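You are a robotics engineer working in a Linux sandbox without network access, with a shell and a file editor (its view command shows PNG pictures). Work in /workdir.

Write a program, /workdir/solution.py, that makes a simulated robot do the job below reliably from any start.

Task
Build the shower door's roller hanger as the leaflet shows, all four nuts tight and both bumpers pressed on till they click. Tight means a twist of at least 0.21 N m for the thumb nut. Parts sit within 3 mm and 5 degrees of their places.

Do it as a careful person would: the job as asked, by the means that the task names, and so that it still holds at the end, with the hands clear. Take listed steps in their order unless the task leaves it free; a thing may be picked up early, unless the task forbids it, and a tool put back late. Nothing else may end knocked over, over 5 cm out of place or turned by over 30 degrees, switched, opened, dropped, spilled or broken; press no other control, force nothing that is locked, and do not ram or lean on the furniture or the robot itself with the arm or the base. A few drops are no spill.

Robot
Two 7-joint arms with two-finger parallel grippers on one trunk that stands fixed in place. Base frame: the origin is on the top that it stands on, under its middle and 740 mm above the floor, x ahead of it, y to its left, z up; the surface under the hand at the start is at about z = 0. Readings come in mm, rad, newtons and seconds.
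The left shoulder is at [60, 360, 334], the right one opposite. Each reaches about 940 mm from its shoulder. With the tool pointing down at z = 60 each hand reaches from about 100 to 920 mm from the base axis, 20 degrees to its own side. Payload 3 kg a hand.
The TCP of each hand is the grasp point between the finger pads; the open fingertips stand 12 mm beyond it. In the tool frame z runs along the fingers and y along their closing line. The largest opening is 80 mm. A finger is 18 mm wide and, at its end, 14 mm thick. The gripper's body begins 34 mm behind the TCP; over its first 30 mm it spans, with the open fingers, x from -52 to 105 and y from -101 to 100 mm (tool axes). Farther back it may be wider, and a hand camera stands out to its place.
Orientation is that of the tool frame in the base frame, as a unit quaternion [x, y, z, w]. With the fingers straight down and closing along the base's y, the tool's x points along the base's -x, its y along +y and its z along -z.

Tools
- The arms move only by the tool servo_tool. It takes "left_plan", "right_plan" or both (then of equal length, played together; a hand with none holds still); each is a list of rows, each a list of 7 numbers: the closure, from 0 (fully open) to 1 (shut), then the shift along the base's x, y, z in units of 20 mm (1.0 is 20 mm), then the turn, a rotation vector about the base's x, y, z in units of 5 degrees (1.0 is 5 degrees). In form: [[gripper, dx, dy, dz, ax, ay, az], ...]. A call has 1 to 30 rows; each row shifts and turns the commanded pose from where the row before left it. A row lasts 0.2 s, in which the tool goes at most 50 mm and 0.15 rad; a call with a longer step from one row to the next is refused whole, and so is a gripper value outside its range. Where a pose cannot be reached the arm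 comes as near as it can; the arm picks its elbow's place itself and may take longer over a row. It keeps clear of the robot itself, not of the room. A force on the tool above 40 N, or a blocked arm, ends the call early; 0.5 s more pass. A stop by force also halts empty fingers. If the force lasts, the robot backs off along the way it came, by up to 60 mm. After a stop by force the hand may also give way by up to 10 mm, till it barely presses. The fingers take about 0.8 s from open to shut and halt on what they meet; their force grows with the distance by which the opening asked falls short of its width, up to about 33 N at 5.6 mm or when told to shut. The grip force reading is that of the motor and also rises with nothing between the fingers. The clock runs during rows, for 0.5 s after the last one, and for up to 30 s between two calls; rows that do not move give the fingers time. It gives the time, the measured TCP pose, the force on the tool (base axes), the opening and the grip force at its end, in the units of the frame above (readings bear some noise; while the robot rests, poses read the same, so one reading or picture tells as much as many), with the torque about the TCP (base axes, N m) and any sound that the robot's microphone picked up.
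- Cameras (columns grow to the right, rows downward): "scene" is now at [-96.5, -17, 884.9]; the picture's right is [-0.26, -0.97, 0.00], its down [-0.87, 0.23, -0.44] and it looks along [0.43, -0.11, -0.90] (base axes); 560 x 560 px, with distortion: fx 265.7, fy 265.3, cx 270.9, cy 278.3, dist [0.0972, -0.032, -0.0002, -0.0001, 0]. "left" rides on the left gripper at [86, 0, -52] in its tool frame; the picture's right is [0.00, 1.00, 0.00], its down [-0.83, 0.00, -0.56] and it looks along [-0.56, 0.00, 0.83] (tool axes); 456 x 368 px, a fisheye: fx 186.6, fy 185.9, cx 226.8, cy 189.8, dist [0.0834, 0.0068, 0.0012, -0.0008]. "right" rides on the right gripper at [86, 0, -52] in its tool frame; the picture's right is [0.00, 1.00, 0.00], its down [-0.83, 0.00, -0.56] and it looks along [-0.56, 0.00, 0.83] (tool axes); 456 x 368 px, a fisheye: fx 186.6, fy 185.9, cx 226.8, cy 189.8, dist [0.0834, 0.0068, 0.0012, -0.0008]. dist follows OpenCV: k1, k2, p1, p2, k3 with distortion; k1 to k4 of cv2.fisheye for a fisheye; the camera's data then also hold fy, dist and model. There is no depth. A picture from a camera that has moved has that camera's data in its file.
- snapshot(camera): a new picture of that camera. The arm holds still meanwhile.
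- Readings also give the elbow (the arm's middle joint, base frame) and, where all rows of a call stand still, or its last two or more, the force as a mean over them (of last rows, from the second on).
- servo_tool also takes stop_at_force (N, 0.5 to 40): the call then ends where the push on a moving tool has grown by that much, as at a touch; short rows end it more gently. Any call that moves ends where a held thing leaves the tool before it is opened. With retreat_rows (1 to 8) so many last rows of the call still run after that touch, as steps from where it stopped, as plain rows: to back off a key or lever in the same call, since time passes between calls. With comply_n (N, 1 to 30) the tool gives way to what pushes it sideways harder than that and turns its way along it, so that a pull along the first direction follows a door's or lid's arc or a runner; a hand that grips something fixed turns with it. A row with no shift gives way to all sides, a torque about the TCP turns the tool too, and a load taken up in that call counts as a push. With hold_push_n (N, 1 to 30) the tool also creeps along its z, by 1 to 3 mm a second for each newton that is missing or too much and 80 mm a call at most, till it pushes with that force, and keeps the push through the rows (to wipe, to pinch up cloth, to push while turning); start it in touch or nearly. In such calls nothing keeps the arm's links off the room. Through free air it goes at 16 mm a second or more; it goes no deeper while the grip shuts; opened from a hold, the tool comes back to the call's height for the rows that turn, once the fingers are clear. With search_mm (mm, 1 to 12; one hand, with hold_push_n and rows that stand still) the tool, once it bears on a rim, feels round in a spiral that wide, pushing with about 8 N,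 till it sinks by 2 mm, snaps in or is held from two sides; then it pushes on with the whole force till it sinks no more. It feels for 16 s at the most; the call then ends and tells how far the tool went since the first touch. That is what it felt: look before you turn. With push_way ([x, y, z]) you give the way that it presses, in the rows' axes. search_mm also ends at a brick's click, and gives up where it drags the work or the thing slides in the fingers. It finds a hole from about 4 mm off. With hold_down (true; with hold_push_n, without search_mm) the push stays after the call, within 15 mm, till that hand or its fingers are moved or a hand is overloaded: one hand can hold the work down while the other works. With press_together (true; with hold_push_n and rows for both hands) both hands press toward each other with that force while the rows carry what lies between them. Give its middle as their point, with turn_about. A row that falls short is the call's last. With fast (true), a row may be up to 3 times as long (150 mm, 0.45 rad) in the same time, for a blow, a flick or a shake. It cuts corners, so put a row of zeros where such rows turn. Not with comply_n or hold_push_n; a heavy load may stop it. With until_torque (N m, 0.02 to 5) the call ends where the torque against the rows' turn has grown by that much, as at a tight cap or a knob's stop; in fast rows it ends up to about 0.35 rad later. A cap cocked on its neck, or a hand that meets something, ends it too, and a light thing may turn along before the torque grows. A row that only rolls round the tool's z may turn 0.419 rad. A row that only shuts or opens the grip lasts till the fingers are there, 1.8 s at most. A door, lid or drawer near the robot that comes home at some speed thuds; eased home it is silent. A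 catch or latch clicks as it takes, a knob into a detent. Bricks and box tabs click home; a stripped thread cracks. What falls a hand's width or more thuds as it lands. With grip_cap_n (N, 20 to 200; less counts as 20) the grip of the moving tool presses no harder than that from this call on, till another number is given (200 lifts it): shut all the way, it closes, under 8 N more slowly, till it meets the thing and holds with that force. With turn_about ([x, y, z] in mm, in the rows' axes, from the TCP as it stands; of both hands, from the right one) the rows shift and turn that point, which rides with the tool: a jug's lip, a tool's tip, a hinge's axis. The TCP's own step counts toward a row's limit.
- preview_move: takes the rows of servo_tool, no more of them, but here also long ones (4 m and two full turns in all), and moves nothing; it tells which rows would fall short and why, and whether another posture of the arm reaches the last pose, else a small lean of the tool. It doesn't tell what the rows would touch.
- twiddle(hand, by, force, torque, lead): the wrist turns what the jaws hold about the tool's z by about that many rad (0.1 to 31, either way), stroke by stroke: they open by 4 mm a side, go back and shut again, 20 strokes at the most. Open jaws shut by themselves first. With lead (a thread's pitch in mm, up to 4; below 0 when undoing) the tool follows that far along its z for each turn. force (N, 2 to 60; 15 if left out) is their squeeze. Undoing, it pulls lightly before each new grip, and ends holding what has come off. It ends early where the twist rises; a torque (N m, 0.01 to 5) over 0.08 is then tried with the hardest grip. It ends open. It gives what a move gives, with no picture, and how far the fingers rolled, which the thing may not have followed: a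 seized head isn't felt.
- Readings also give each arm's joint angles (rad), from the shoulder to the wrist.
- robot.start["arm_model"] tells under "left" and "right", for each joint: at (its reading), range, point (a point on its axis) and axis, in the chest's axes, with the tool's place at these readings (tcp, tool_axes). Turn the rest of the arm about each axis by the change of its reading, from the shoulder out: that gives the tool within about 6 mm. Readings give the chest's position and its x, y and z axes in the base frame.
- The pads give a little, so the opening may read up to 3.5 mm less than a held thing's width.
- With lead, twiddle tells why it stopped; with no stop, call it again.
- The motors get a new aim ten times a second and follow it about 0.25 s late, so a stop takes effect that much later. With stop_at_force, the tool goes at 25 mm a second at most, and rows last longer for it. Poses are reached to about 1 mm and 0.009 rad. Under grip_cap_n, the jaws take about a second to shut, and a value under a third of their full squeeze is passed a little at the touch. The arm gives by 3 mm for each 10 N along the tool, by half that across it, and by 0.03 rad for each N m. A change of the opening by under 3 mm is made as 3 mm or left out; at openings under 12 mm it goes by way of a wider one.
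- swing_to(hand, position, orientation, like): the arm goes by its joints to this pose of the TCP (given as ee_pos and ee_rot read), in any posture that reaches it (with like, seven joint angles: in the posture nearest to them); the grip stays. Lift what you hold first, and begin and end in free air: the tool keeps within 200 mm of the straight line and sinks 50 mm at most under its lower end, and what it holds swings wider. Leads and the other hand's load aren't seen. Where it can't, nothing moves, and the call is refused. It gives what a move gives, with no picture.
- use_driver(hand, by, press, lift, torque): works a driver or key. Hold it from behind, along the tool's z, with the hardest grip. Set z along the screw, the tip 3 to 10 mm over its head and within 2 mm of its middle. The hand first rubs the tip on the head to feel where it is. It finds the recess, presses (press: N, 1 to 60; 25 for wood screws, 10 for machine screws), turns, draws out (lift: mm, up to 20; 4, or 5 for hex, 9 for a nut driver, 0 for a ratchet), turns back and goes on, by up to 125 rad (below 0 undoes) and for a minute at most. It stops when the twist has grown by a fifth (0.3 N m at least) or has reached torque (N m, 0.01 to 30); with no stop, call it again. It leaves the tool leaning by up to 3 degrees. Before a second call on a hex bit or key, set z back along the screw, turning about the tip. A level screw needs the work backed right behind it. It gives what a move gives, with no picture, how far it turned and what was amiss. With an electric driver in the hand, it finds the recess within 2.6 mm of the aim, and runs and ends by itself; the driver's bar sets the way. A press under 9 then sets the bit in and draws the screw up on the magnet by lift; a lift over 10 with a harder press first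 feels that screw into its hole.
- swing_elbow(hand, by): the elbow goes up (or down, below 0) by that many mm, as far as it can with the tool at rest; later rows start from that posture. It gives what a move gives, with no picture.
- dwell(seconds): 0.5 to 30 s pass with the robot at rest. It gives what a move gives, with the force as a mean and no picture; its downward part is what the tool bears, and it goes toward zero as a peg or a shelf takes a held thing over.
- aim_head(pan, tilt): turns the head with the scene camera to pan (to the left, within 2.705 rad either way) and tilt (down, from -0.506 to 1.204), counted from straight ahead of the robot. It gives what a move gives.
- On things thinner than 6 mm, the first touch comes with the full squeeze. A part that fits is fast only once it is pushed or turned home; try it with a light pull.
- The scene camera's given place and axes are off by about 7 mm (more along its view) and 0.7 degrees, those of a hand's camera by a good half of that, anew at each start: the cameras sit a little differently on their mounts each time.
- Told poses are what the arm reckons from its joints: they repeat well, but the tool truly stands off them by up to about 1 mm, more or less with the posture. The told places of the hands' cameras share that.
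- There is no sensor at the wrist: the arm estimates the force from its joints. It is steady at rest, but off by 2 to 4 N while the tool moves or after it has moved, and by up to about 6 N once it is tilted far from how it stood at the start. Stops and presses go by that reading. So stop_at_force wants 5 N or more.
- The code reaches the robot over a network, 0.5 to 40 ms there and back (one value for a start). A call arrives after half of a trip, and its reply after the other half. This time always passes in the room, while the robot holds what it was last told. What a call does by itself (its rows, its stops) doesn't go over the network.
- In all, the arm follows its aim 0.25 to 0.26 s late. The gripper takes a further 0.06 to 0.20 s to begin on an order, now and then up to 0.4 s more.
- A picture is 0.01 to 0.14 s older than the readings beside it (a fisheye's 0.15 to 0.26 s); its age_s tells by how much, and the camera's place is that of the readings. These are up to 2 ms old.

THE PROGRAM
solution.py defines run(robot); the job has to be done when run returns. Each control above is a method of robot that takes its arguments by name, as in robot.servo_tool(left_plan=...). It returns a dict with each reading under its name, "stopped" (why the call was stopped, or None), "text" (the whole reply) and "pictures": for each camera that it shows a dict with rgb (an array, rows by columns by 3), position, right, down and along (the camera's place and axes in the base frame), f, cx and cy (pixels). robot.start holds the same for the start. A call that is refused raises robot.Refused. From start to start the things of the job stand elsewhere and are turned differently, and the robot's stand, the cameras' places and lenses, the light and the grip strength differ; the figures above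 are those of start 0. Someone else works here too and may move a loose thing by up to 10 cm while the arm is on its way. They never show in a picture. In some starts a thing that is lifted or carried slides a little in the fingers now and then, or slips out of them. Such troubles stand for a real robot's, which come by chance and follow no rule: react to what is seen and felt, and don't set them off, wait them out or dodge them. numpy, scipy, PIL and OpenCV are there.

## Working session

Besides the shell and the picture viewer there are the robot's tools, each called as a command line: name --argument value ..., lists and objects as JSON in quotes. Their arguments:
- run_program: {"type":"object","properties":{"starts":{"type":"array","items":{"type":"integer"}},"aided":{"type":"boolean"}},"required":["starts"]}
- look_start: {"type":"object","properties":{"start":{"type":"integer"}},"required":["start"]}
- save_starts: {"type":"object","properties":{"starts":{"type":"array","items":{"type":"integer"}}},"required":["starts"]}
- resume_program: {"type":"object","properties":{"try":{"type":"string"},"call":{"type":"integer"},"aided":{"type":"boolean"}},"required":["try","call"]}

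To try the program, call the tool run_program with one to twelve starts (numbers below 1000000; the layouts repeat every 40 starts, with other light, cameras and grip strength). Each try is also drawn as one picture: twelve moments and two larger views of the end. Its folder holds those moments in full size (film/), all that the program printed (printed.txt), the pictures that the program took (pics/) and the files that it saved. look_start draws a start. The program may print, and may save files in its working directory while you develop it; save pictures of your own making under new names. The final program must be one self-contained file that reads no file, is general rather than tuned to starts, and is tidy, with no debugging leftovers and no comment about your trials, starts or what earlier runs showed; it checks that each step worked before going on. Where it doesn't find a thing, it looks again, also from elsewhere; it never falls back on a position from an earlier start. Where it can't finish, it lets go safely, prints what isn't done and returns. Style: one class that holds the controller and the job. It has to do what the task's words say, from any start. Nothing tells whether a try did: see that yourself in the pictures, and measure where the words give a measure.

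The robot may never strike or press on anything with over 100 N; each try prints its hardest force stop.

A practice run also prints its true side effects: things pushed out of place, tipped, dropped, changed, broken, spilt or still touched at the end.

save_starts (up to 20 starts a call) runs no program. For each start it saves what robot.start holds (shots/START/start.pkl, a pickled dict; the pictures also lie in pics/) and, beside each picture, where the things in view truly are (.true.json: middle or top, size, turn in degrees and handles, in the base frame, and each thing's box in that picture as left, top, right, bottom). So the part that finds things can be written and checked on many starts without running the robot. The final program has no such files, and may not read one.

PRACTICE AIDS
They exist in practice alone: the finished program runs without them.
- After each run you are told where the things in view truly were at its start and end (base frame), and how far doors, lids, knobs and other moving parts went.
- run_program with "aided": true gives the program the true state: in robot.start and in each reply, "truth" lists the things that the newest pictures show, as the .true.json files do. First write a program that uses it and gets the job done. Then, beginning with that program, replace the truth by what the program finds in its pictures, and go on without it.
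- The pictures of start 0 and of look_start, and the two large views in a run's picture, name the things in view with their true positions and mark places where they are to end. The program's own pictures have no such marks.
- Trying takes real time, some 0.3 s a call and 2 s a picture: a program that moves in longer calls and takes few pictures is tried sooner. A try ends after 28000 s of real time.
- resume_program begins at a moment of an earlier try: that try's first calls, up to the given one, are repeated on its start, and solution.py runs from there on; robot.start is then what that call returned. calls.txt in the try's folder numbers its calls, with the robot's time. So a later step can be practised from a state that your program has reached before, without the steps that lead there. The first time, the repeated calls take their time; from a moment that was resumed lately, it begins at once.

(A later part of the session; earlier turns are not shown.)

```bash
cd /workdir && cat src/b0_motion.py src/c0_plan.py
```

```text
class HangerBuilder:
    """The controller and the job."""

    def __init__(self, robot):
        self.robot = robot
        self.reading = dict(robot.start)
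        self.chest = np.array(robot.start["chest position"], float)
        self.arm = {hand: SimpleNamespace(**{key: np.array(value) for key, value in model.items()})
                    for hand, model in robot.start["arm_model"].items()}
        self.closure = dict.fromkeys(HANDS, 0.0)
        self.camera_error = {camera: np.zeros(7) for camera in (*HANDS, "scene")}
        self.table_colour = {}
        self.park_poses = {}
        self.parked_spheres = {}
        self.plate = None
        self.leaflet = None
        self.leaflet_score = 0.0
        self.things = []
        self.stands = []
        self.astray = set()
        self.bare_spots = set()
        self.visited = {hand: [] for hand in HANDS}
        self.done = []
        self.begun = None
        self.seat_hands = HANDS
        self.seat_lean = 0.0
        self.held = None
        self.last_seen = {}
        self.knocks = 0

    # ------------------------------------------------------------------ readings and rows

    def call(self, control, **arguments):
        reply = getattr(self.robot, control)(**arguments)
        self.reading.update(reply)
        held = self.held
        if held and (self.opening(held.hand) < held.least or "left the tool" in (reply["stopped"] or "")):
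            self.held = None
            self.lose(held.kind, self.pose(held.hand)[:3])
            raise Mishap(f"the {held.kind.name} slipped out of the fingers")
        return reply

    def joints(self, hand):
        return np.array(self.reading[hand + "_joint angles"], float)

    def opening(self, hand):
        return float(self.reading[hand + "_gripper_width"])

    def axes(self, hand):
        return Rotation.from_quat(self.reading[hand + "_ee_rot"]).as_matrix()

    def pose(self, hand):
        axes, q = self.axes(hand), self.joints(hand)
        wound = self.sense(hand) * (q[0] + q[2] - q[4] * np.cos(q[5]) - q[6])
        yaw = wound + wrap(np.arctan2(-axes[0, 1], axes[1, 1]) - wound)
        return np.array([*self.reading[hand + "_ee_pos"], yaw, np.arctan2(axes[2, 0], -axes[2, 2])])

    def row(self, hand, shift=(0, 0, 0), turn=(0, 0, 0)):
        return [self.closure[hand], *(float(v) / 20 for v in shift), *(float(v) / (5 * DEG) for v in turn)]

    def rows_through(self, hand, poses, start=None):
        """Rows to these poses from the measured pose, or from the pose given as the start."""
        place, axes = (self.pose(hand)[:3], self.axes(hand)) if start is None else (start[:3], tool_axes(start))
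        turns = Rotation.from_matrix(np.concatenate([axes[None], tool_axes(poses)]))
        return [self.row(hand, shift, turn) for shift, turn in
                zip(np.diff(np.vstack([place, poses[:, :3]]), axis=0), (turns[1:] * turns[:-1].inv()).as_rotvec())]

    def play(self, hand, rows, **options):
        for first in range(0, len(rows), 30):
            reply = self.call("servo_tool", **{hand + "_plan": rows[first:first + 30]}, **options)
            if reply["stopped"]:
                break
        return reply

    def path(self, hand, stops, step, turn, start=None):
        """Poses from stop to stop; long legs arc round the shoulder instead of cutting by it."""
        centre = self.shoulder(hand)[:2]
        start = self.pose(hand) if start is None else start
        poses = []
        for stop in stops:
            ends = np.array([start, stop], float)
            radius = np.linalg.norm(ends[:, :2] - centre, axis=1)
            bearing = np.arctan2(ends[:, 1] - centre[1], ends[:, 0] - centre[0])
            length = np.linalg.norm(ends[1, :3] - ends[0, :3])
            arcs = np.linalg.norm(ends[1, :2] - ends[0, :2]) > 120
            if arcs:
                length = np.linalg.norm([np.ptp(radius), np.ptp(bearing) * radius.max(), np.ptp(ends[:, 2])])
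            count = int(max(1, np.ceil(length / step), np.ceil(np.linalg.norm(ends[1, 3:] - ends[0, 3:]) / turn)))
            leg = np.linspace(*ends, count + 1)[1:]
            if arcs:
                radius, bearing = np.linspace(*radius, count + 1)[1:], np.linspace(*bearing, count + 1)[1:]
                leg[:, :2] = centre + radius[:, None] * np.c_[np.cos(bearing), np.sin(bearing)]
            poses.append(leg)
            start = ends[1]
        return np.vstack(poses)

    def glide(self, hand, *stops, step=45.0, still=0, **options):
        rows = self.rows_through(hand, self.path(hand, stops, step, 0.13))
        return self.play(hand, rows + [self.row(hand)] * still, **options)

    def set_opening(self, hand, opening):
        self.closure[hand] = float(np.clip(1 - opening / 80, 0, 1))

    def grip(self, hand, opening, **options):
        self.set_opening(hand, opening)
        return self.play(hand, [self.row(hand)], **options)

    # ------------------------------------------------------------------ kinematics and clearance

    def shoulder(self, hand):
        return self.arm[hand].point[0] + self.chest

    def sense(self, hand):
        return np.sign(self.arm[hand].axis[0][2])

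    def bearing(self, hand, places):
        offset = np.asarray(places, float)[..., :2] - self.shoulder(hand)[:2]
        return np.arctan2(offset[..., 1], offset[..., 0])

    def forward(self, hand, q):
        """For many postures: points on the joints' axes, those axes, the TCP and the tool's axes."""
        arm = self.arm[hand]
        turn, shift = np.tile(np.eye(3), (len(q), 1, 1)), np.tile(self.chest, (len(q), 1))
        points, axes = [], []
        for point, axis, angle in zip(arm.point, unit(arm.axis), (q - arm.at).T):
            points.append(turn @ point + shift)
            axes.append(turn @ axis)
            turn = turn @ Rotation.from_rotvec(angle[:, None] * axis).as_matrix()
            shift = points[-1] - turn @ point
        return np.stack(points, 1), np.stack(axes, 1), turn @ arm.tcp + shift, turn @ arm.tool_axes.T

    def posture(self, hand, poses):
        """Joint angles with the elbow on top, and how far they stay from their limits (below 0: out of reach)."""
        axes, sense = tool_axes(poses), self.sense(hand)
        bearing = self.bearing(hand, poses[:, :3] - 200 * axes[..., 2])
        q = np.tile([0, 0.4, 0, 2.1, 0, 0.5, 0], (len(poses), 1))
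        q[:, 0], q[:, 6] = sense * bearing, sense * (bearing - poses[:, 3])
        for pull in [0.2] * 8 + [0.0] * 6:
            points, spins, tcp, now = self.forward(hand, q)
            turn = Rotation.from_matrix(axes @ now.transpose(0, 2, 1)).as_rotvec()
            error = np.hstack([(poses[:, :3] - tcp) / 300, turn])
            jacobian = np.concatenate([np.cross(spins, tcp[:, None] - points) / 300, spins], 2)
            untwist = -pull * q * [0, 0, 1, 0, 1, 0, 0]
            left = error - np.einsum("njk,nj->nk", jacobian, untwist)
            normal = jacobian.transpose(0, 2, 1) @ jacobian + 2e-3 * np.eye(6)
            change = untwist + (jacobian @ np.linalg.solve(normal, left[..., None]))[..., 0]
            q += change / np.maximum(1, np.abs(change).max(1, keepdims=True) / 0.5)
        low, high = self.arm[hand].range.T
        slack = np.minimum(q - low, high - q)
        slack[:, 3] = np.minimum(slack[:, 3], q[:, 3] - 0.65)
        return q, np.where(np.linalg.norm(error, axis=1) < 0.01, slack.min(1), -1.0)

    def arm_spheres(self, hand, q):
        """Spheres that fill the upper arm (the first seven) and the forearm, for many postures."""
        points, axes, _, _ = self.forward(hand, q)
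        shoulder, upper, elbow, wrist, flange = (points[:, i] for i in (1, 2, 3, 4, 6))
        fore = elbow + (wrist - elbow) - axes[:, 4] * np.sum((wrist - elbow) * axes[:, 4], -1, keepdims=True)
        centres = [shoulder + side * axes[:, 1] for side in (-70, 0, 70)]
        centres += [shoulder + share * (upper - shoulder) for share in (0.25, 0.5, 0.75, 1.0)]
        centres += [elbow + side * axes[:, 3] for side in (-55, 55)]
        centres += [fore + share * (wrist - fore) for share in (0.0, 0.25, 0.5, 0.75, 1.0)]
        centres += [wrist + side * axes[:, 5] for side in (-55, 55)]
        return np.stack(centres, 1), np.array([60.0] * 14 + [48.0] * 2)

    def robot_prisms(self):
        """The robot's fixed parts as they are, and the core of them from which it keeps its arms 25 mm away."""
        body = [prism((0, 0), 0, (0, 0), 50, 45), prism((10, 0), 0, (40, 20), 5, 110), prism((-20, 0), 0, (10, 0), 22, 900)]
        core = [prism((0, 0), 0, (0, 0), 29, 36), prism((-27, 0), 0, (0, 0), 14, 108)]
        for hand in HANDS:
            foot = self.shoulder(hand)
            body += [prism(foot, 0, (0, 0), 58, 390), prism(foot - [70, 0, 0], 0, (65, 74), 20, 18)]
            core += [prism(foot, 0, (0, 0), 74, 140), prism(foot - [60, 0, 0], 0, (60, 0), 76, 87),
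                     prism(foot - [97, 0, 0], 0, (70, 0), 89.5, 20)]
        return body, core

    def leaflet_distance(self, points):
        x, y, yaw = self.leaflet
        foot = np.array([x, y, LEAFLET.foot])
        outline = prism(foot + LEAFLET.half[0] * heading(yaw), yaw, LEAFLET.half, 0, LEAFLET.top)
        normal = np.cos(LEAFLET.slope) * UP - np.sin(LEAFLET.slope) * heading(yaw)
        return np.maximum(prism_distance(points, outline)[..., 0], (points - foot) @ normal)

    def wall_distance(self, points):
        """A wall may stand right behind the leaflet."""
        return 2 * LEAFLET.half[0] - (points[..., :2] - self.leaflet[:2]) @ heading(self.plate[3])[:2]

    def room_distance(self, points):
        return np.minimum(self.leaflet_distance(points), self.wall_distance(points))

    def clearance(self, hand, poses, opening, prisms=()):
        """For each pose: the joints' slack and the gaps to the robot itself, to the room and to the table and things."""
        q, slack = self.posture(hand, poses)
        spheres = hand_spheres(opening)
        load = spheres_of(self.held) if self.held and self.held.hand == hand and self.held.kind.length else spheres[:0]
        spheres = np.vstack([load, spheres])
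        centres = poses[:, None, :3] + spheres[:, :3] @ tool_axes(poses).transpose(0, 2, 1)
        arm, arm_radii = self.arm_spheres(hand, q)
        moving, radii = np.concatenate([centres, arm[:, 7:]], 1), np.r_[spheres[:, 3], arm_radii[7:]]
        fingers = np.r_[spheres[:, 2] > -30, np.zeros(len(arm_radii) - 7, bool)]
        slimmer = np.r_[np.where(spheres[:, 2] > -30, 4.5, 0) + np.where(spheres[:, 2] < -100, 3, 0), 18 + 0 * arm_radii[7:]]
        body, core = (prism_distance(moving, parts).min(-1) for parts in self.robot_prisms())
        to_robot = np.minimum(body - 3, core + slimmer - 25)
        if OTHER[hand] in self.parked_spheres:
            parked = self.parked_spheres[OTHER[hand]]
            apart = np.linalg.norm(moving[:, :, None] - parked[:, :3], axis=-1) - parked[:, 3]
            to_robot = np.minimum(to_robot, apart.min(-1) - 25)
        to_own = np.linalg.norm(centres[:, :, None] - arm[:, None, :7], axis=-1).min(-1) - 72 - spheres[:, 3]
        to_things = np.minimum(prism_distance(moving, prisms).min(-1, initial=999), np.where(fingers, 999, moving[..., 2]))
        leaflet, wall = ((distance(moving) - radii).min(1) for distance in (self.leaflet_distance, self.wall_distance))
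        return SimpleNamespace(slack=slack, robot=np.minimum((to_robot - radii).min(1), to_own.min(1)), leaflet=leaflet,
                               wall=wall, room=np.minimum(leaflet, wall), things=(to_things - radii)[:, len(load):].min(1))

    # ------------------------------------------------------------------ choosing poses and ways

    def easy_yaw(self, hand, places):
        """The yaw at which the wrist is in the middle of its range."""
        return self.bearing(hand, places) - self.sense(hand) * self.arm[hand].range[6].mean()

    def poses_at(self, hand, place, yaws, leans):
        """All these yaws with all these leans, the wrist wound as little as can be."""
        yaws, leans = (grid.ravel() for grid in np.meshgrid(yaws, leans))
        easy = self.easy_yaw(hand, place)
        return np.c_[np.tile(place, (len(yaws), 1)), easy + wrap(yaws - easy), leans]

    def on_plate(self, point):
        return self.plate[:3] + turned(self.plate[3]) @ point

    def seated(self, seat):
        """The part as it is to sit."""
        return SimpleNamespace(kind=seat.kind, place=self.on_plate(seat.middle), axes=turned(self.plate[3] + TAU / 4))

    def plate_prism(self):
        return prism(self.plate, self.plate[3], np.array(PLATE.half) - PLATE.corner, PLATE.corner, PLATE.top)

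    def obstacles(self, around=None):
        """All that stands on the table, but for this part and what it lies on or goes over."""
        studs = [prism(self.on_plate([x, side * y, 0]), 0, (0, 0), 4, top)
                 for x, y, top in (AXLE_STUD, CLAMP_STUD, PIN) for side in (1, -1)]
        parts = [prism_of(thing) for thing in self.things + [self.seated(seat) for seat in self.done]]
        prisms = np.array([self.plate_prism(), *studs, *parts, *self.stands])
        return prisms if around is None else prisms[prism_distance(around.place * [1, 1, 0], prisms) > 0]

    def costs(self, hand, moves, opening, prisms, daring=0.0):
        """How awkward each move (a list of poses) is; infinite where it would touch something or is out of reach.
        Daring lets it come that much nearer to the robot, which then has the last word."""
        gaps = self.clearance(hand, moves.reshape(-1, 5), opening, prisms)
        slack, robot, room, things = (gap.reshape(len(moves), -1).min(1)
                                      for gap in (gaps.slack, gaps.robot, gaps.room, gaps.things))
        cost = (np.maximum(0.4 - slack, 0) * 8 + np.maximum(45 - robot, 0) / 12 + np.maximum(10 - robot, 0) / 3
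                + np.maximum(40 - room, 0) / 15 + np.maximum(12 - things, 0) / 4 + 0.6 * self.parked(hand)
                + 0.2 * np.abs(moves[:, 0, 3] - self.easy_yaw(hand, moves[:, 0])))
        return np.where((slack > 0.04) & (robot > -daring) & (room > 8) & (things > 1.5), cost, np.inf)

    def options(self, hand, moves, opening, prisms, extra=0.0, daring=0.0, thing=None):
        """The moves that can be made. Those like one that was tried for this step before cost more."""
        costs = self.costs(hand, moves, opening, prisms, daring) + extra
        for pose in self.visited[hand]:
            costs += 1.5 * np.all(np.abs(moves[:, -1] - pose) < [20, 20, 20, 0.4, 0.15], 1)
        return [SimpleNamespace(hand=hand, stops=stops, opening=opening, cost=cost, thing=thing)
                for stops, cost in zip(moves, costs) if np.isfinite(cost)]

    def routes(self, hand, goal, opening):
        """Ways from the present pose to the goal that keep clear of things, the shortest first."""
        start = self.pose(hand)
        ways = [[raised(start, height), raised(goal, height), goal] for height in (TRAVEL_Z, 170, 280)]
        if np.linalg.norm(goal[:2] - start[:2]) < 30 and np.abs(goal[3:] - start[3:]).max() < 0.3:
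            ways.insert(0, [goal])
        bearings = self.bearing(hand, [start, goal])
        for height in (130, 280, 400, 520):
            for radius in (430, 310, 540, 230):
                ring = [np.array([*(self.shoulder(hand) + radius * heading(bearing))[:2], height, end[3], end[4] / 2])
                        for bearing, end in zip(bearings, (start, goal))]
                ways.append([raised(start, min(height, 280)), *ring, raised(goal, min(height, 280)), goal])
            for y in (0, 150, -150):
                hub = np.array([260, y, height, goal[3], goal[4]])
                ways.append([raised(start, min(height, 280)), hub, raised(goal, min(height, 280)), goal])
        prisms = self.obstacles()
        for stops in ways:
            gaps = self.clearance(hand, np.vstack([start, self.path(hand, stops, 40, 0.25)]), opening, prisms)
            limits = ((gaps.slack, 0.05, 0.03), (gaps.robot, 0, 3), (gaps.leaflet, 20, 3), (gaps.wall, 20, 3),
                      (gaps.things, 8, 3))
            if all(gap.min() >= min(limit, gap[0] - allowance, gap[-1] - allowance) for gap, limit, allowance in limits):
                yield stops

    def objection(self, hand, stops):
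        """What the robot itself has against following these stops from where it is, or None."""
        for coarse in (1.0, 1.4, 2.0, 3.0):
            poses = self.path(hand, stops, 60 * coarse, 0.4 * coarse)
            if len(poses) <= 30:
                break
        try:
            text = self.robot.preview_move(**{hand + "_plan": self.rows_through(hand, poses)})["text"]
        except self.robot.Refused as refusal:
            return str(refusal)
        return text if "fall short" in text else None

    def arrived(self, hand, goal):
        error = self.pose(hand) - goal
        return np.linalg.norm(error[:3]) < 6 and np.abs(wrap(error[3:])).max() < 0.06

    def move(self, hand, *stops, **options):
        """A move through free air."""
        if self.glide(hand, *stops, **options)["stopped"]:
            self.knocks += 1
            raise Mishap(f"the {hand} arm was stopped on its way")
        return self.arrived(hand, stops[-1])

    def travel(self, hand, stops, opening):
        """Goes to the first of the stops, if the arm can get there and on through the others."""
        self.park(OTHER[hand])
        for _, route in zip(range(4), self.routes(hand, stops[0], opening)):
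            objection = self.objection(hand, [*route, *stops[1:]])
            if objection is None:
                if not self.held:
                    self.set_opening(hand, opening)
                return self.move(hand, *route, step=25.0 if self.held else 45.0)
            if "no clear posture" in objection:
                break
        return False

    def approach(self, options):
        """Goes to the start of the best option that an arm can follow, and returns that option."""
        options = sorted(options, key=lambda option: option.cost)
        for hand in dict.fromkeys(option.hand for option in options):
            for fresh_posture in (False, True):
                if fresh_posture and not self.untwist(hand):
                    break
                for option in [option for option in options if option.hand == hand][:10]:
                    self.visited[hand].append(option.stops[-1])
                    if self.travel(hand, option.stops, option.opening):
                        return option
        return None

    def untwist(self, hand):
        """The elbow drifts aside over many moves: brings it back on top if it has, and tells whether it had."""
        if np.abs(self.joints(hand)[[2, 4]]).max() < 0.35 and self.parked(hand):
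            return False
        self.park(hand, limit=0.35)
        return True

    def choose_park_poses(self):
        """For each arm a pose out of the other's way: out to its side, or high up if the wall is there."""
        for hand in HANDS:
            side = np.sign(self.shoulder(hand)[1])
            for bearing, radius, height in ((90, 480, 300), (65, 480, 300), (0, 300, 620), (-30, 300, 620), (-60, 300, 620)):
                pose = np.r_[(self.shoulder(hand) + radius * heading(side * bearing * DEG))[:2], height, side * bearing * DEG, 0]
                if self.clearance(hand, pose[None], 80).room[0] > 60:
                    break
            centres, radii = self.arm_spheres(hand, self.posture(hand, pose[None])[0])
            self.park_poses[hand] = pose
            self.parked_spheres[hand] = np.vstack([np.c_[centres[0], radii], np.r_[pose[:3] + 90 * UP, 115]])

    def parked(self, hand):
        return np.linalg.norm(self.pose(hand)[:3] - self.park_poses[hand][:3]) < 30

    def park(self, hand, limit=1.0):
        goal = self.park_poses[hand]
        if not self.parked(hand):
            route = next((route for route in self.routes(hand, goal, self.opening(hand))
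                          if self.objection(hand, route) is None), None)
            self.move(hand, *(route or [shifted(self.pose(hand), UP * max(0, 320 - self.pose(hand)[2]))]))
        if not self.parked(hand) or np.abs(self.joints(hand)[[2, 4]]).max() > limit:
            self.call("swing_to", hand=hand, position=goal[:3].tolist(), like=self.posture(hand, goal[None])[0][0].tolist(),
                      orientation=Rotation.from_matrix(tool_axes(goal)).as_quat().tolist())
```

```bash
cd /workdir && cat src/d0_look.py src/e0_handle.py | head -c 29000
```

```text
    # ------------------------------------------------------------------ looking

    def view_of(self, camera, picture):
        blockers = [np.zeros((0, 4))]
        if camera in HANDS:
            spheres = hand_spheres(self.opening(camera))[:-6]
            blockers.append(np.c_[self.pose(camera)[:3] + spheres[:, :3] @ self.axes(camera).T, spheres[:, 3] + 2])
        view = remounted(make_view(picture, np.vstack(blockers)), self.camera_error[camera])
        view.camera, view.table = camera, self.table_colour.get(camera)
        return view

    def look(self, camera):
        self.call("dwell", seconds=0.5)
        return self.view_of(camera, self.robot.snapshot(camera=camera)["pictures"][camera])

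    def look_from(self, hand, place):
        """A view straight down from this place of the hand's camera, or None if the hand cannot get there."""
        poses = self.poses_at(hand, place, np.arange(24) * 15 * DEG, [20 * DEG])
        poses = shifted(poses, -tool_axes(poses) @ CAMERA_AT)
        opening = self.opening(hand) if self.held else 80
        options = self.options(hand, poses[:, None], opening, self.obstacles(), 0.3 * np.abs(poses[:, 3] - self.pose(hand)[3]))
        return self.look(hand) if options and self.approach(sorted(options, key=lambda option: option.cost)[:4]) else None

    def spot_plate(self, view):
        """Finds the dark plate roughly, anywhere in the view."""
        points, colours = top_view(view, (300, 0), 600, 4, PLATE.top)
        dark = np.clip((view.table[0] - colours[..., 0]) / 0.35 - 1.3, -1, 1) * in_sight(view, points)
        boxes = [(0, 0, 56, 120, 0.5), (70, 0, 12, 120, -0.125), (-70, 0, 12, 120, -0.125),
                 (0, 134, 56, 12, -0.125), (0, -134, 56, 12, -0.125)]
        score, (x, y, yaw) = best_pattern(points, dark, boxes, np.arange(-90, 90, 3) * DEG)
        if score > 0.7:
            self.plate = np.array([x, y, 0, yaw])
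        return score > 0.7

    def spot_leaflet(self, view, trust=1.0):
        """Finds the lower edge of the pale leaflet beyond the plate, and keeps the best of all sightings."""
        points, colours = top_view(view, self.on_plate([220, 0, 0]), 400, 4, LEAFLET.foot)
        pale = np.clip((view.table[1] - colours[..., 1]) / 0.06 - 1, -1, 1) * in_sight(view, points)
        pale[(points - self.plate[:3]) @ heading(self.plate[3]) < 60] = 0
        boxes = [(12, 0, 12, 210, 0.3), (40, 0, 40, 210, 0.2), (-12, 0, 12, 210, -0.3),
                 (25, 230, 25, 15, -0.1), (25, -230, 25, 15, -0.1)]
        score, leaflet = best_pattern(points, pale, boxes, self.plate[3] + np.arange(-15, 16, 1.5) * DEG)
        if trust * score > self.leaflet_score and (score > 0.6 or self.leaflet is None):
            self.leaflet, self.leaflet_score = leaflet, trust * score

    def get_bearings(self):
        """Finds the plate and the leaflet with the head's camera."""
        picture = self.robot.start["pictures"]["scene"]
        for pan in (0.0, 0.5, -0.5, 0.0, None):
            view = self.view_of("scene", picture)
            view.table = np.median(top_view(view, (280, 0), 200, 4, 0)[1], (0, 1))
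            if self.spot_plate(view):
                return self.spot_leaflet(view, trust=0.7)
            if pan is None:
                raise Mishap("the hanger plate is not to be seen")
            for hand in HANDS:
                self.move(hand, shifted(self.pose(hand), [0, np.sign(self.shoulder(hand)[1]) * 60, 30]))
            self.call("aim_head", pan=pan, tilt=1.1)
            picture = self.robot.snapshot(camera="scene")["pictures"]["scene"]

    def calibrate(self, hand):
        """Works out how the hand's camera really sits, from the plate's outline seen with the wrist turned three ways."""
        for height in (110, 140):
            views, side = [], np.sign(self.shoulder(hand)[1])
            for y, turn in ((70, 1.8), (0, 0.5), (-70, -0.8)):
                place = self.on_plate([0, side * y, height])
                poses = self.poses_at(hand, place, np.arange(24) * 15 * DEG, [0])
                wish = np.abs(poses[:, 3] - self.easy_yaw(hand, place) - side * turn)
                if self.approach(self.options(hand, poses[:, None], 80, self.obstacles(), 6 * wish)):
                    views.append(self.look(hand))
            if len(views) < 2:
                continue
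            border = self.plate[:3] + rim((96, 160), 40, 6)[0] @ turned(self.plate[3]).T
            self.table_colour[hand] = views[0].table = np.median(
                np.vstack([sample(view.colour, project(view, border))[in_sight(view, border)] for view in views]), 0)
            self.spot_plate(views[0])
            plate, self.camera_error[hand] = fit_plate(views, self.plate, np.zeros(7), (20, 12, 6, 3, 2), calibrate=True)
            if plate is not None:
                self.plate = plate
                return
        raise Mishap(f"the {hand} hand's camera does not make out the plate")

    def measure_plate(self, view):
        """Measures the plate anew, since it is loose; tells whether it was near where it was thought to be."""
        hiding = [spheres_of(self.seated(seat)) for seat in self.done] + ([spheres_of(self.carried())] if self.held else [])
        view = SimpleNamespace(**{**vars(view), "blockers": np.vstack([view.blockers, *hiding])})
        for reaches in ((4, 2), (18, 10, 5, 3, 2)):
            plate, _ = fit_plate([view], self.plate, self.camera_error[view.camera], reaches)
            if plate is not None:
                self.plate = plate
                return True
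        return False

    def find_plate_again(self, hand):
        for offset in ([0, 0, 300], [-80, 80, 330], [-80, -80, 330]):
            view = self.look_from(hand, self.on_plate(offset))
            if view and self.spot_plate(view) and self.measure_plate(view):
                return
        raise Mishap("the hanger plate is not to be seen")

    def ways_to_lie(self, kind):
        """How such a part may lie: its axes, the yaws to try and the height of what it lies on (None: table or plate)."""
        half_turn = np.arange(0, 360 if kind.one_way else 180, 15) * DEG
        if kind.length:
            ways = [(np.eye(3), np.arange(-3, 4) * DEG)]
        else:
            ways = [(np.eye(3), [0.0])] + [(UPSIDE_DOWN, [0.0])] * kind.one_way + [(kind.on_side, half_turn)] * (kind.height > 5)
        usual = [(*ways[-1 if kind is BUMPER else 0], kind.store)]
        return usual + [(*way, None) for way in ways] * (kind.name in self.astray)

    def parts_in(self, view, kind, centre, reach):
        """The loose parts of this kind that the view shows round this centre."""
        found = []
        taken = [prism_of(self.seated(seat)) for seat in self.done]
        for axes, yaws, floor in self.ways_to_lie(kind):
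            height = half_height(kind, axes)
            for x, y, yaw in blobs(view, kind, centre, reach, (floor or 0) + 1.5 * height):
                on_plate = prism_distance(np.array([x, y, 0]), self.plate_prism())[0] < 0
                place = np.array([x, y, height + (PLATE.top * on_plate if floor is None else floor)])
                border = place * [1, 1, 0] + (rim((90, 36), 20, 6)[0] @ turned(yaw).T if kind.length else circle(kind.radius + 14)[0])
                clear = bare(colours_at(view, border)) | (prism_distance(border, self.plate_prism())[:, 0] < 3)
                if (np.linalg.norm(place[:2] - centre[:2]) > reach or not in_sight(view, place[None])[0]
                        or on_plate and floor is not None or clear.mean() < (0.0 if floor else 0.55)
                        or self.room_distance(place) < 0 or prism_distance(place, self.robot_prisms()[0]).min() < 5):
                    continue
                thing = home_in(view, kind, place, turned(yaw) @ axes, LEVEL, 8 if len(yaws) == 1 else 6, UP, yaws)
                if self.credible(view, thing) and prism_distance(thing.place * [1, 1, 0], taken).min(initial=99) > 6:
                    found.append(thing)
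        return found

    @staticmethod
    def credible(view, thing):
        """Whether the colour and the hole bear out what the edges suggest; notes which end of a bumper is the open one."""
        kind = thing.kind
        depth, facing = hole_depth(view, thing)
        thing.distance = np.linalg.norm(thing.place - view.place)
        thing.sure_of_ends = 0.0
        if kind.blind and abs(facing) > 0.3:
            thing.sure_of_ends = abs(facing) * 150 / thing.distance
            if (depth > 0.4) == (facing > 0):
                thing.axes = thing.axes @ UPSIDE_DOWN
        holed = depth > 0.3 or abs(facing) < 0.5 or kind not in (NUT, ROLLER, BAR)
        whole = in_sight(view, thing.place + kind.points @ thing.axes.T).mean() > 0.8
        return (thing.score > (0.3 if kind is BUSH else 0.44 if kind is WASHER else 0.37) and holed and whole
                and tinted(colours_at(view, skin(thing)), kind).mean() > (0.3 if kind is BUSH else 0.7))

    def update_map(self, view):
        """Brings the list of loose parts up to date with all that this view shows."""
        centre, reach = (view.place + self.pose(view.camera)[:3]) / 2, min(1.2 * view.place[2] + 60, 330)
        fresh = []
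        for kind in KINDS:
            if sum(seat.kind is kind for seat in self.done) + bool(self.held and self.held.kind is kind) < kind.count:
                fresh += self.parts_in(view, kind, centre, reach)
        kept = []
        for thing in sorted(fresh, key=lambda thing: -thing.score - 0.01 * thing.kind.radius):
            if not any(self.overlap(thing, other) for other in kept):
                kept.append(thing)
        for old in self.things:
            new = next((thing for thing in kept if self.overlap(thing, old)), None)
            if new is None:
                patch = skin(old)
                gone = in_sight(view, patch).all() and np.linalg.norm((old.place - centre)[:2]) < reach
                if not (gone and bare(colours_at(view, patch)).mean() > 0.6 > tinted(colours_at(view, patch), old.kind).mean()):
                    kept.append(old)
            elif new.distance > 1.3 * old.distance and np.linalg.norm((new.place - old.place)[:2]) < 6:
                old.axes, old.sure_of_ends = self.surer_ends(old, new)
                kept = [thing for thing in kept if thing is not new] + [old]
            else:
                new.axes, new.sure_of_ends = self.surer_ends(new, old)
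        self.things = kept
        spots = np.round(top_view(view, np.round(view.place / 40) * 40, 200, 40, 0)[0].reshape(-1, 3))
        patches = spots[:, None] + np.vstack([circle(15)[0], circle(40)[0]])
        self.bare_spots |= set(map(tuple, spots[(bare(colours_at(view, patches)) & in_sight(view, patches)).mean(1) > 0.9]))

    @staticmethod
    def overlap(one, other):
        return min(prism_distance(a.place * [1, 1, 0], prism_of(b))[0] for a, b in ((one, other), (other, one))) < 4

    @staticmethod
    def surer_ends(thing, other):
        """The part's axes, turned end for end if another sighting of it knows better which end is which."""
        agreement = thing.axes[:, 2] @ other.axes[:, 2]
        if other.kind is not thing.kind or other.sure_of_ends <= thing.sure_of_ends or abs(agreement) < 0.8:
            return thing.axes, thing.sure_of_ends
        return thing.axes if agreement > 0 else thing.axes @ UPSIDE_DOWN, other.sure_of_ends

    def loose(self, kind):
        return [thing for thing in self.things if thing.kind is kind]

    def missing(self, kind):
        return len(self.loose(kind)) + sum(seat.kind is kind for seat in self.done) < kind.count

    def all_found(self):
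        return not any(map(self.missing, KINDS))

    def survey(self, hand, centre, enough, height=260, own_side=False, looks=60):
        """Looks down from one place after another, outward from the centre, till enough has been found."""
        x, y = np.mgrid[-160:700:40, -720:721:40]
        unseen = np.c_[x.ravel(), y.ravel(), np.zeros(x.size)]
        unseen = unseen[(self.room_distance(unseen) > 0) & (prism_distance(unseen, self.robot_prisms()[0]).min(1) > 0)]
        if own_side:
            unseen = unseen[unseen[:, 1] * np.sign(self.shoulder(hand)[1]) > -60]
        places = unseen[(unseen[:, 0] % 80 == 0) & (unseen[:, 1] % 80 == 0)] + UP * height
        places = places[(self.room_distance(places) > 60) & (prism_distance(places, self.robot_prisms()[0]).min(1) > 70)]
        while not enough() and len(places) and looks:
            worth = np.exp(-(np.linalg.norm(unseen[:, :2] - centre[:2], axis=1) / 350) ** 2) + 0.02
            gains = (np.linalg.norm(places[:, None, :2] - unseen[:, :2], axis=-1) < 0.75 * height) @ worth
            if gains.max() < (2.0 if own_side else 0.2):
                break
            place, places = places[gains.argmax()], np.delete(places, gains.argmax(), 0)
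            view = self.look_from(hand, place)
            if view:
                looks -= 1
                self.spot_leaflet(view)
                self.update_map(view)
                near = np.linalg.norm(unseen[:, :2] - view.place[:2], axis=1) < 0.9 * height
                unseen = unseen[~(near & in_sight(view, unseen[:, None] + circle(25)[0]).all(1))]

    def note_stands(self):
        """The peg block under the washers and the rest under the strips."""
        for parts, half, top in ((self.loose(WASHER), (55, 20), 10), (self.loose(GASKET) + self.loose(BAR), (60, 30), 12)):
            if len(parts) == 2:
                x, y, _ = parts[0].place - parts[1].place
                self.stands.append(prism((parts[0].place + parts[1].place) / 2, np.arctan2(y, x), half, 0, top))

    # ------------------------------------------------------------------ taking and moving parts

    def carried(self):
        """The held part in the base frame."""
        hand = self.held.hand
        return SimpleNamespace(kind=self.held.kind, place=self.pose(hand)[:3] + self.axes(hand) @ self.held.place,
                               axes=self.axes(hand) @ self.held.axes)

    def grip_poses(self, hand, thing, yaws, leans):
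        """Poses that take the part between the pads; a lying bush is taken past its flange."""
        kind = thing.kind
        poses = self.poses_at(hand, thing.place, yaws, leans)
        if kind.one_way and not standing(thing):
            poses[across(thing, poses), :3] += (8 if kind is BUSH else -2) * thing.axes[:, 2]
        bottom = thing.place[2] - half_height(kind, thing.axes)
        height = np.where(poses[:, 4] == 0, kind.grip, 0.6 * kind.height) if standing(thing) else kind.radius
        lowest = lowest_tcp(poses[:, 4]) + (3 if kind is BUSH and upright(thing) else -1.7 * (bottom > 10))
        poses[:, 2] = bottom + np.maximum(height, lowest)
        return poses

    def grips(self, hands, thing, leans, straits=False):
        """Ways to grip the part. In straits: any yaw, a narrower opening and grips with the very fingertips."""
        kind = thing.kind
        step = 180 if kind.length else 7.5 if straits else 15 if standing(thing) else 180
        opening = widest(thing) + 8 if straits else (kind.width if upright(thing) else 2 * kind.radius) + 16
        options = []
        for hand in hands:
            square = self.grip_poses(hand, thing, yaw_of(thing) + np.arange(0, 360, step) * DEG, leans)
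            for back in (0.0, 4.0, 8.0) if straits else (0.0,):
                poses = shifted(square, back * hand_side(square))
                extra = 0.2 * np.abs(poses[:, 3] - self.pose(hand)[3]) + 0.5 * back + self.lean_cost(thing, poses)
                options += self.options(hand, np.stack([backed(poses, LOOK_BACK), poses], 1), opening,
                                        self.obstacles(around=thing), extra, 8.0 * straits, thing)
        return options

    @staticmethod
    def lean_cost(thing, poses):
        """Parts are best taken from above, unless a lean leaves the wrist room to tip one over that is not upright."""
        from_above = 2 * np.abs(poses[:, 4])
        if upright(thing):
            return from_above
        toward_top = -tool_axes(poses)[..., 1] @ np.cross(thing.axes[:, 2], UP)
        down, up = poses[:, 4] - LEANS[0], LEANS[-1] - poses[:, 4]
        room = np.where(toward_top > 0, down, up) if thing.kind.one_way and not standing(thing) else np.maximum(down, up)
        square = across(thing, poses)
        return np.where(square & (room > 68 * DEG), 3 * (TAU / 4 - room), 20 + from_above + 3 * ~square)

    def drags(self, thing):
        """Ways to draw the part toward a leaning hand, with the shut fingertips on its top."""
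        options = []
        for hand in HANDS:
            poses = self.poses_at(hand, np.r_[thing.place[:2], prism_of(thing)[-1]], np.arange(48) * 7.5 * DEG, STEEP_LEANS)
            poses = shifted(by_fingertips(poses), 0.3 * thing.kind.width * standing(thing) * hand_side(poses))
            moves = np.stack([backed(poses, LOOK_BACK), poses, shifted(poses, 45 * hand_side(poses))], 1)
            options += self.options(hand, moves, 0, self.obstacles(around=thing), daring=8.0, thing=thing)
        return options

    def seat_options(self, hand, seat, lean):
        """Ways to bring a part over its seat and down, best with the plate's near end in view and room to turn."""
        kind, goal = seat.kind, self.seated(seat)
        poses = self.grip_poses(hand, goal, yaw_of(goal) + np.arange(0, 360, 180 if kind.length else 15) * DEG, [lean])
        moves = np.stack([shifted(poses, UP * (TRAVEL_Z - poses[:, 2:3])), poses], 1)
        hides_end = np.maximum(np.sin(poses[:, 3] - self.plate[3]) * np.sign(seat.middle[1]) - 0.3, 0)
        options = self.options(hand, moves, kind.width + 10, self.obstacles(around=goal),
                               5 * hides_end + 0.2 * np.abs(poses[:, 3] - self.pose(hand)[3]))
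        yaws = np.array([option.stops[1, 3] for option in options])
        for option in options if kind is NUT else ():
            option.cost -= 0.7 * np.sum(np.abs(yaws - option.stops[1, 3]) < 0.85)
        return options

    def choose_hands(self, seat):
        """Settles which hands are to serve the seat and with what lean. A nut needs an upright hand with room to turn."""
        for lean in [0.0] if seat.kind is NUT else sorted(LEANS[1:-2], key=abs):
            room = {hand: len(self.seat_options(hand, seat, lean)) for hand in HANDS}
            needed = min(max(room.values()), 12 if seat.kind is NUT else 2)
            if needed:
                self.seat_hands, self.seat_lean = [hand for hand in HANDS if room[hand] >= needed], lean
                return
        raise Mishap(f"no hand reaches the seat of the {seat.name}")

    def plans_to_take(self, things):
        """Lists of options, from the handiest on. A part that has fallen on the plate comes first."""
        on_plate = [thing for thing in things if prism_distance(thing.place * [1, 1, 0], self.plate_prism())[0] < 0]
        for group in (on_plate, things):
            yield [grip for thing in filter(upright, group) for grip in self.grips(self.seat_hands, thing, [self.seat_lean])]
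            yield [grip for thing in group for grip in self.grips(HANDS, thing, LEANS)]
            yield [grip for thing in group for grip in self.grips(HANDS, thing, np.union1d(LEANS, STEEP_LEANS), True)]
        yield [drag for thing in things for drag in self.drags(thing)]

    def find(self, kind):
        """The loose parts of this kind. Looks round for one that was lost, and searches the table if none is known."""
        centre = self.last_seen.get(kind.name, self.plate[:3])
        if kind.name in self.last_seen:
            self.survey(min(HANDS, key=self.parked), centre, lambda: not self.missing(kind), 220, looks=2)
        for height in (230, 290, 190):
            for hand in sorted(HANDS, key=self.parked):
                self.survey(hand, centre, lambda: self.loose(kind), height)
            if self.loose(kind):
                return self.loose(kind)
            self.astray.add(kind.name)
        raise Mishap(f"no {kind.name} is to be seen")

    def pick(self, kind):
        """Grips a part of this kind, after a close look at it, and lifts it."""
        for _ in range(8):
            option = next(filter(None, map(self.approach, self.plans_to_take(self.find(kind)))), None)
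            if option is None:
                self.things = [thing for thing in self.things if thing.kind is not kind]
                raise Mishap(f"no {kind.name} can be reached")
            hand, old = option.hand, option.thing
            self.things = [thing for thing in self.things if thing is not old]
            self.update_map(self.look(hand))
            thing = min(self.loose(kind), key=lambda thing: np.linalg.norm(thing.place - old.place), default=None)
            if thing is None or np.linalg.norm(thing.place - old.place) > 8 or upright(thing) != upright(old):
                self.lose(kind, old.place)
                continue
            thing.axes, thing.sure_of_ends = self.surer_ends(thing, old)
            turn = 0.0 if standing(thing) and not kind.length else wrap(yaw_of(thing) - yaw_of(old), TAU / 2)
            if abs(turn) > 0.25 or kind.one_way and thing.axes[:, 2] @ old.axes[:, 2] < 0:
                continue
            if option.opening:
                self.seize(hand, thing, option.stops[1] + np.r_[thing.place - old.place, turn, 0])
                return self.lift(hand)
            self.drag(hand, thing, *shifted(option.stops[1:], thing.place - old.place))
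        raise Mishap(f"the {kind.name} is not where it was seen")

    def lose(self, kind, place):
        """From now on a part of this kind may lie any way up; it is to be looked for round this place first."""
        self.astray.add(kind.name)
        self.last_seen[kind.name] = place

    def settle(self, hand, goal):
        """Brings the tool to the goal as closely as the arm can."""
        for _ in range(3):
            error = self.pose(hand) - goal
            if np.linalg.norm(error[:2]) < 0.3 and abs(error[2]) < 0.6 and np.abs(error[3:]).max() < 0.006:
                break
            self.move(hand, goal, still=1)

    def drag(self, hand, thing, start, end):
        self.move(hand, shifted(start, 8 * UP), step=20)
        self.glide(hand, shifted(start, -3 * UP), step=2, stop_at_force=6)
        pressing = shifted(self.pose(hand), -1.5 * UP)
        self.glide(hand, pressing, shifted(pressing, end[:3] - start[:3]), step=5)
        self.move(hand, shifted(self.pose(hand), 8 * UP), backed(end, LOOK_BACK), step=15)
        self.things = [other for other in self.things if other is not thing]
        self.lose(thing.kind, thing.place)
        self.update_map(self.look(hand))

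    def seize(self, hand, thing, pose):
        kind = thing.kind
        square = across(thing, pose)
        least = (kind.width if square else min(kind.width, kind.height)) - 5
        self.move(hand, backed(pose, 28), step=20)
        self.settle(hand, backed(pose, 28))
        self.glide(hand, pose, step=4, stop_at_force=8)
        self.things = [other for other in self.things if other is not thing]
        if np.linalg.norm(self.pose(hand)[:3] - pose[:3]) > 3:
            self.lose(kind, thing.place)
            raise Mishap(f"the fingers do not get down round the {kind.name}")
        self.grip(hand, 0)
        if not least < self.opening(hand) < widest(thing) + 2:
            self.lose(kind, thing.place)
            raise Mishap(f"the fingers did not close on the {kind.name}")
        place = (thing.place - self.pose(hand)[:3]) @ self.axes(hand) * [1, 0, 1]
        axes = self.axes(hand).T @ thing.axes
        self.held = SimpleNamespace(kind=kind, hand=hand, place=place, least=least, doubtful=False,
                                    axes=tipped(np.arctan2(axes[0, 2], axes[2, 2])) if square else axes)

    def lift(self, hand):
        clear = shifted(self.pose(hand), 14 * UP)
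        self.move(hand, clear, raised(clear, TRAVEL_Z), step=20)

    def check_hold(self, view):
        """Makes sure that the part has not tipped between the fingers."""
        part, axes = self.carried(), self.axes(self.held.hand)
        straight, best = (home_in(view, part.kind, part.place, part.axes, axes.T[::2], 4, axes[:, 1], angles)
                          for angles in ([0.0], np.arange(-45, 46, 5) * DEG))
        self.note("hold", straight.score, best.score)
        if best.score > max(straight.score + 0.18, 0.4):
            self.held.axes, self.held.doubtful = axes.T @ best.axes, True
            raise Mishap(f"the {part.kind.name} has tipped between the fingers")

    def held_tilt(self, leans):
        """The angle between the held part's bore and the vertical, for each of these leans."""
        upward = tool_axes(np.c_[np.zeros((len(leans), 4)), leans])[:, 2] @ self.held.axes[:, 2]
        return np.arccos(np.clip(upward if self.held.kind.one_way else np.abs(upward), -1, 1))

    def free_spots(self, hand):
        """Bare places on the table with room round them, the handiest first."""
        spots = np.array(list(self.bare_spots))
        room = np.minimum.reduce([prism_distance(spots, self.obstacles()).min(1) - self.held.kind.length / 2,
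                                  prism_distance(spots, self.robot_prisms()[0]).min(1) - 70, self.room_distance(spots) - 50])
        strain = {either: np.maximum(np.abs(np.linalg.norm((spots - self.shoulder(either))[:, :2], axis=1) - 470) - 120, 0)
                  for either in HANDS}
        costs = (np.maximum(80 - room, 0) + strain[hand] / 2 + np.min([strain[either] for either in self.seat_hands], 0)
                 + np.linalg.norm(spots - self.pose(hand)[:3], axis=1) / 20)
        return spots[room > 30][np.argsort(costs[room > 30])]

    def resting_options(self, spot):
        """Ways to set the held part down here: upright if the wrist can tip it so far, else on its side or other end."""
        held, options = self.held, []
        leans = np.linspace(LEANS[0], LEANS[-1], 42)
        for quarters in range(1 if held.kind.length else 3 if held.kind.one_way else 2):
            misses = np.abs(self.held_tilt(leans) - quarters * TAU / 4)
            best = np.argmin(misses + 0.05 * np.abs(leans))
            if misses[best] < 23 * DEG:
                poses = self.poses_at(held.hand, spot, np.arange(12) * 30 * DEG, [leans[best]])
                axes = tool_axes(poses)
                poses = shifted(poses, UP * half_height(held.kind, axes @ held.axes)[:, None] - axes @ held.place)
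                poses[:, 2] = np.maximum(poses[:, 2], lowest_tcp(poses[:, 4]))
                extra = 30 * quarters + 0.2 * np.abs(poses[:, 3] - self.pose(held.hand)[3])
                options += self.options(held.hand, np.stack([shifted(poses, 45 * UP), poses], 1),
                                        self.opening(held.hand) + 16, self.obstacles(), extra)
        for option in options:
            axes = tool_axes(option.stops[1]) @ held.axes
            option.thing = SimpleNamespace(kind=held.kind, place=spot + UP * half_height(held.kind, axes), axes=axes)
        return options

    def handy_resting_options(self):
        """Ways to set the held part down, weighed by how well it can be taken from there for its seat or to tip it."""
        options = []
        for rank, spot in enumerate(self.free_spots(self.held.hand)[:12]):
            for option in self.resting_options(spot):
                option.cost += 0.2 * rank
                options.append(option)
        weighed, good = [], 0
        for option in sorted(options, key=lambda option: option.cost):
            hands, leans = (self.seat_hands, [self.seat_lean]) if upright(option.thing) else (HANDS, STEEP_LEANS[:-1])
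            again = np.mean(sorted([grip.cost for grip in self.grips(hands, option.thing, leans)] + [25, 25])[:2])
            option.cost += again
            weighed.append(option)
            good += again < 10
            if good == 6 or len(weighed) == 80:
                break
        return weighed

    def set_down(self):
        """Puts the held part on a free spot where it is easy to take again."""
        hand, kind = self.held.hand, self.held.kind
        for _ in range(4):
            option = self.approach(self.handy_resting_options())
            if option is None:
                break
            view = self.look(hand)
            view.blockers = np.vstack([view.blockers, spheres_of(self.carried())])
            self.update_map(view)
            if prism_distance(option.thing.place * [1, 1, 0], self.obstacles()).min() < 25 + kind.length / 2:
                continue
            self.move(hand, shifted(option.stops[1], 16 * UP), step=20)
            self.glide(hand, option.stops[1], step=3, stop_at_force=6)
            self.release(16)
            self.move(hand, backed(self.pose(hand), LOOK_BACK), step=15)
            self.lose(kind, option.thing.place)
            self.update_map(self.look(hand))
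            return
        raise Mishap(
```

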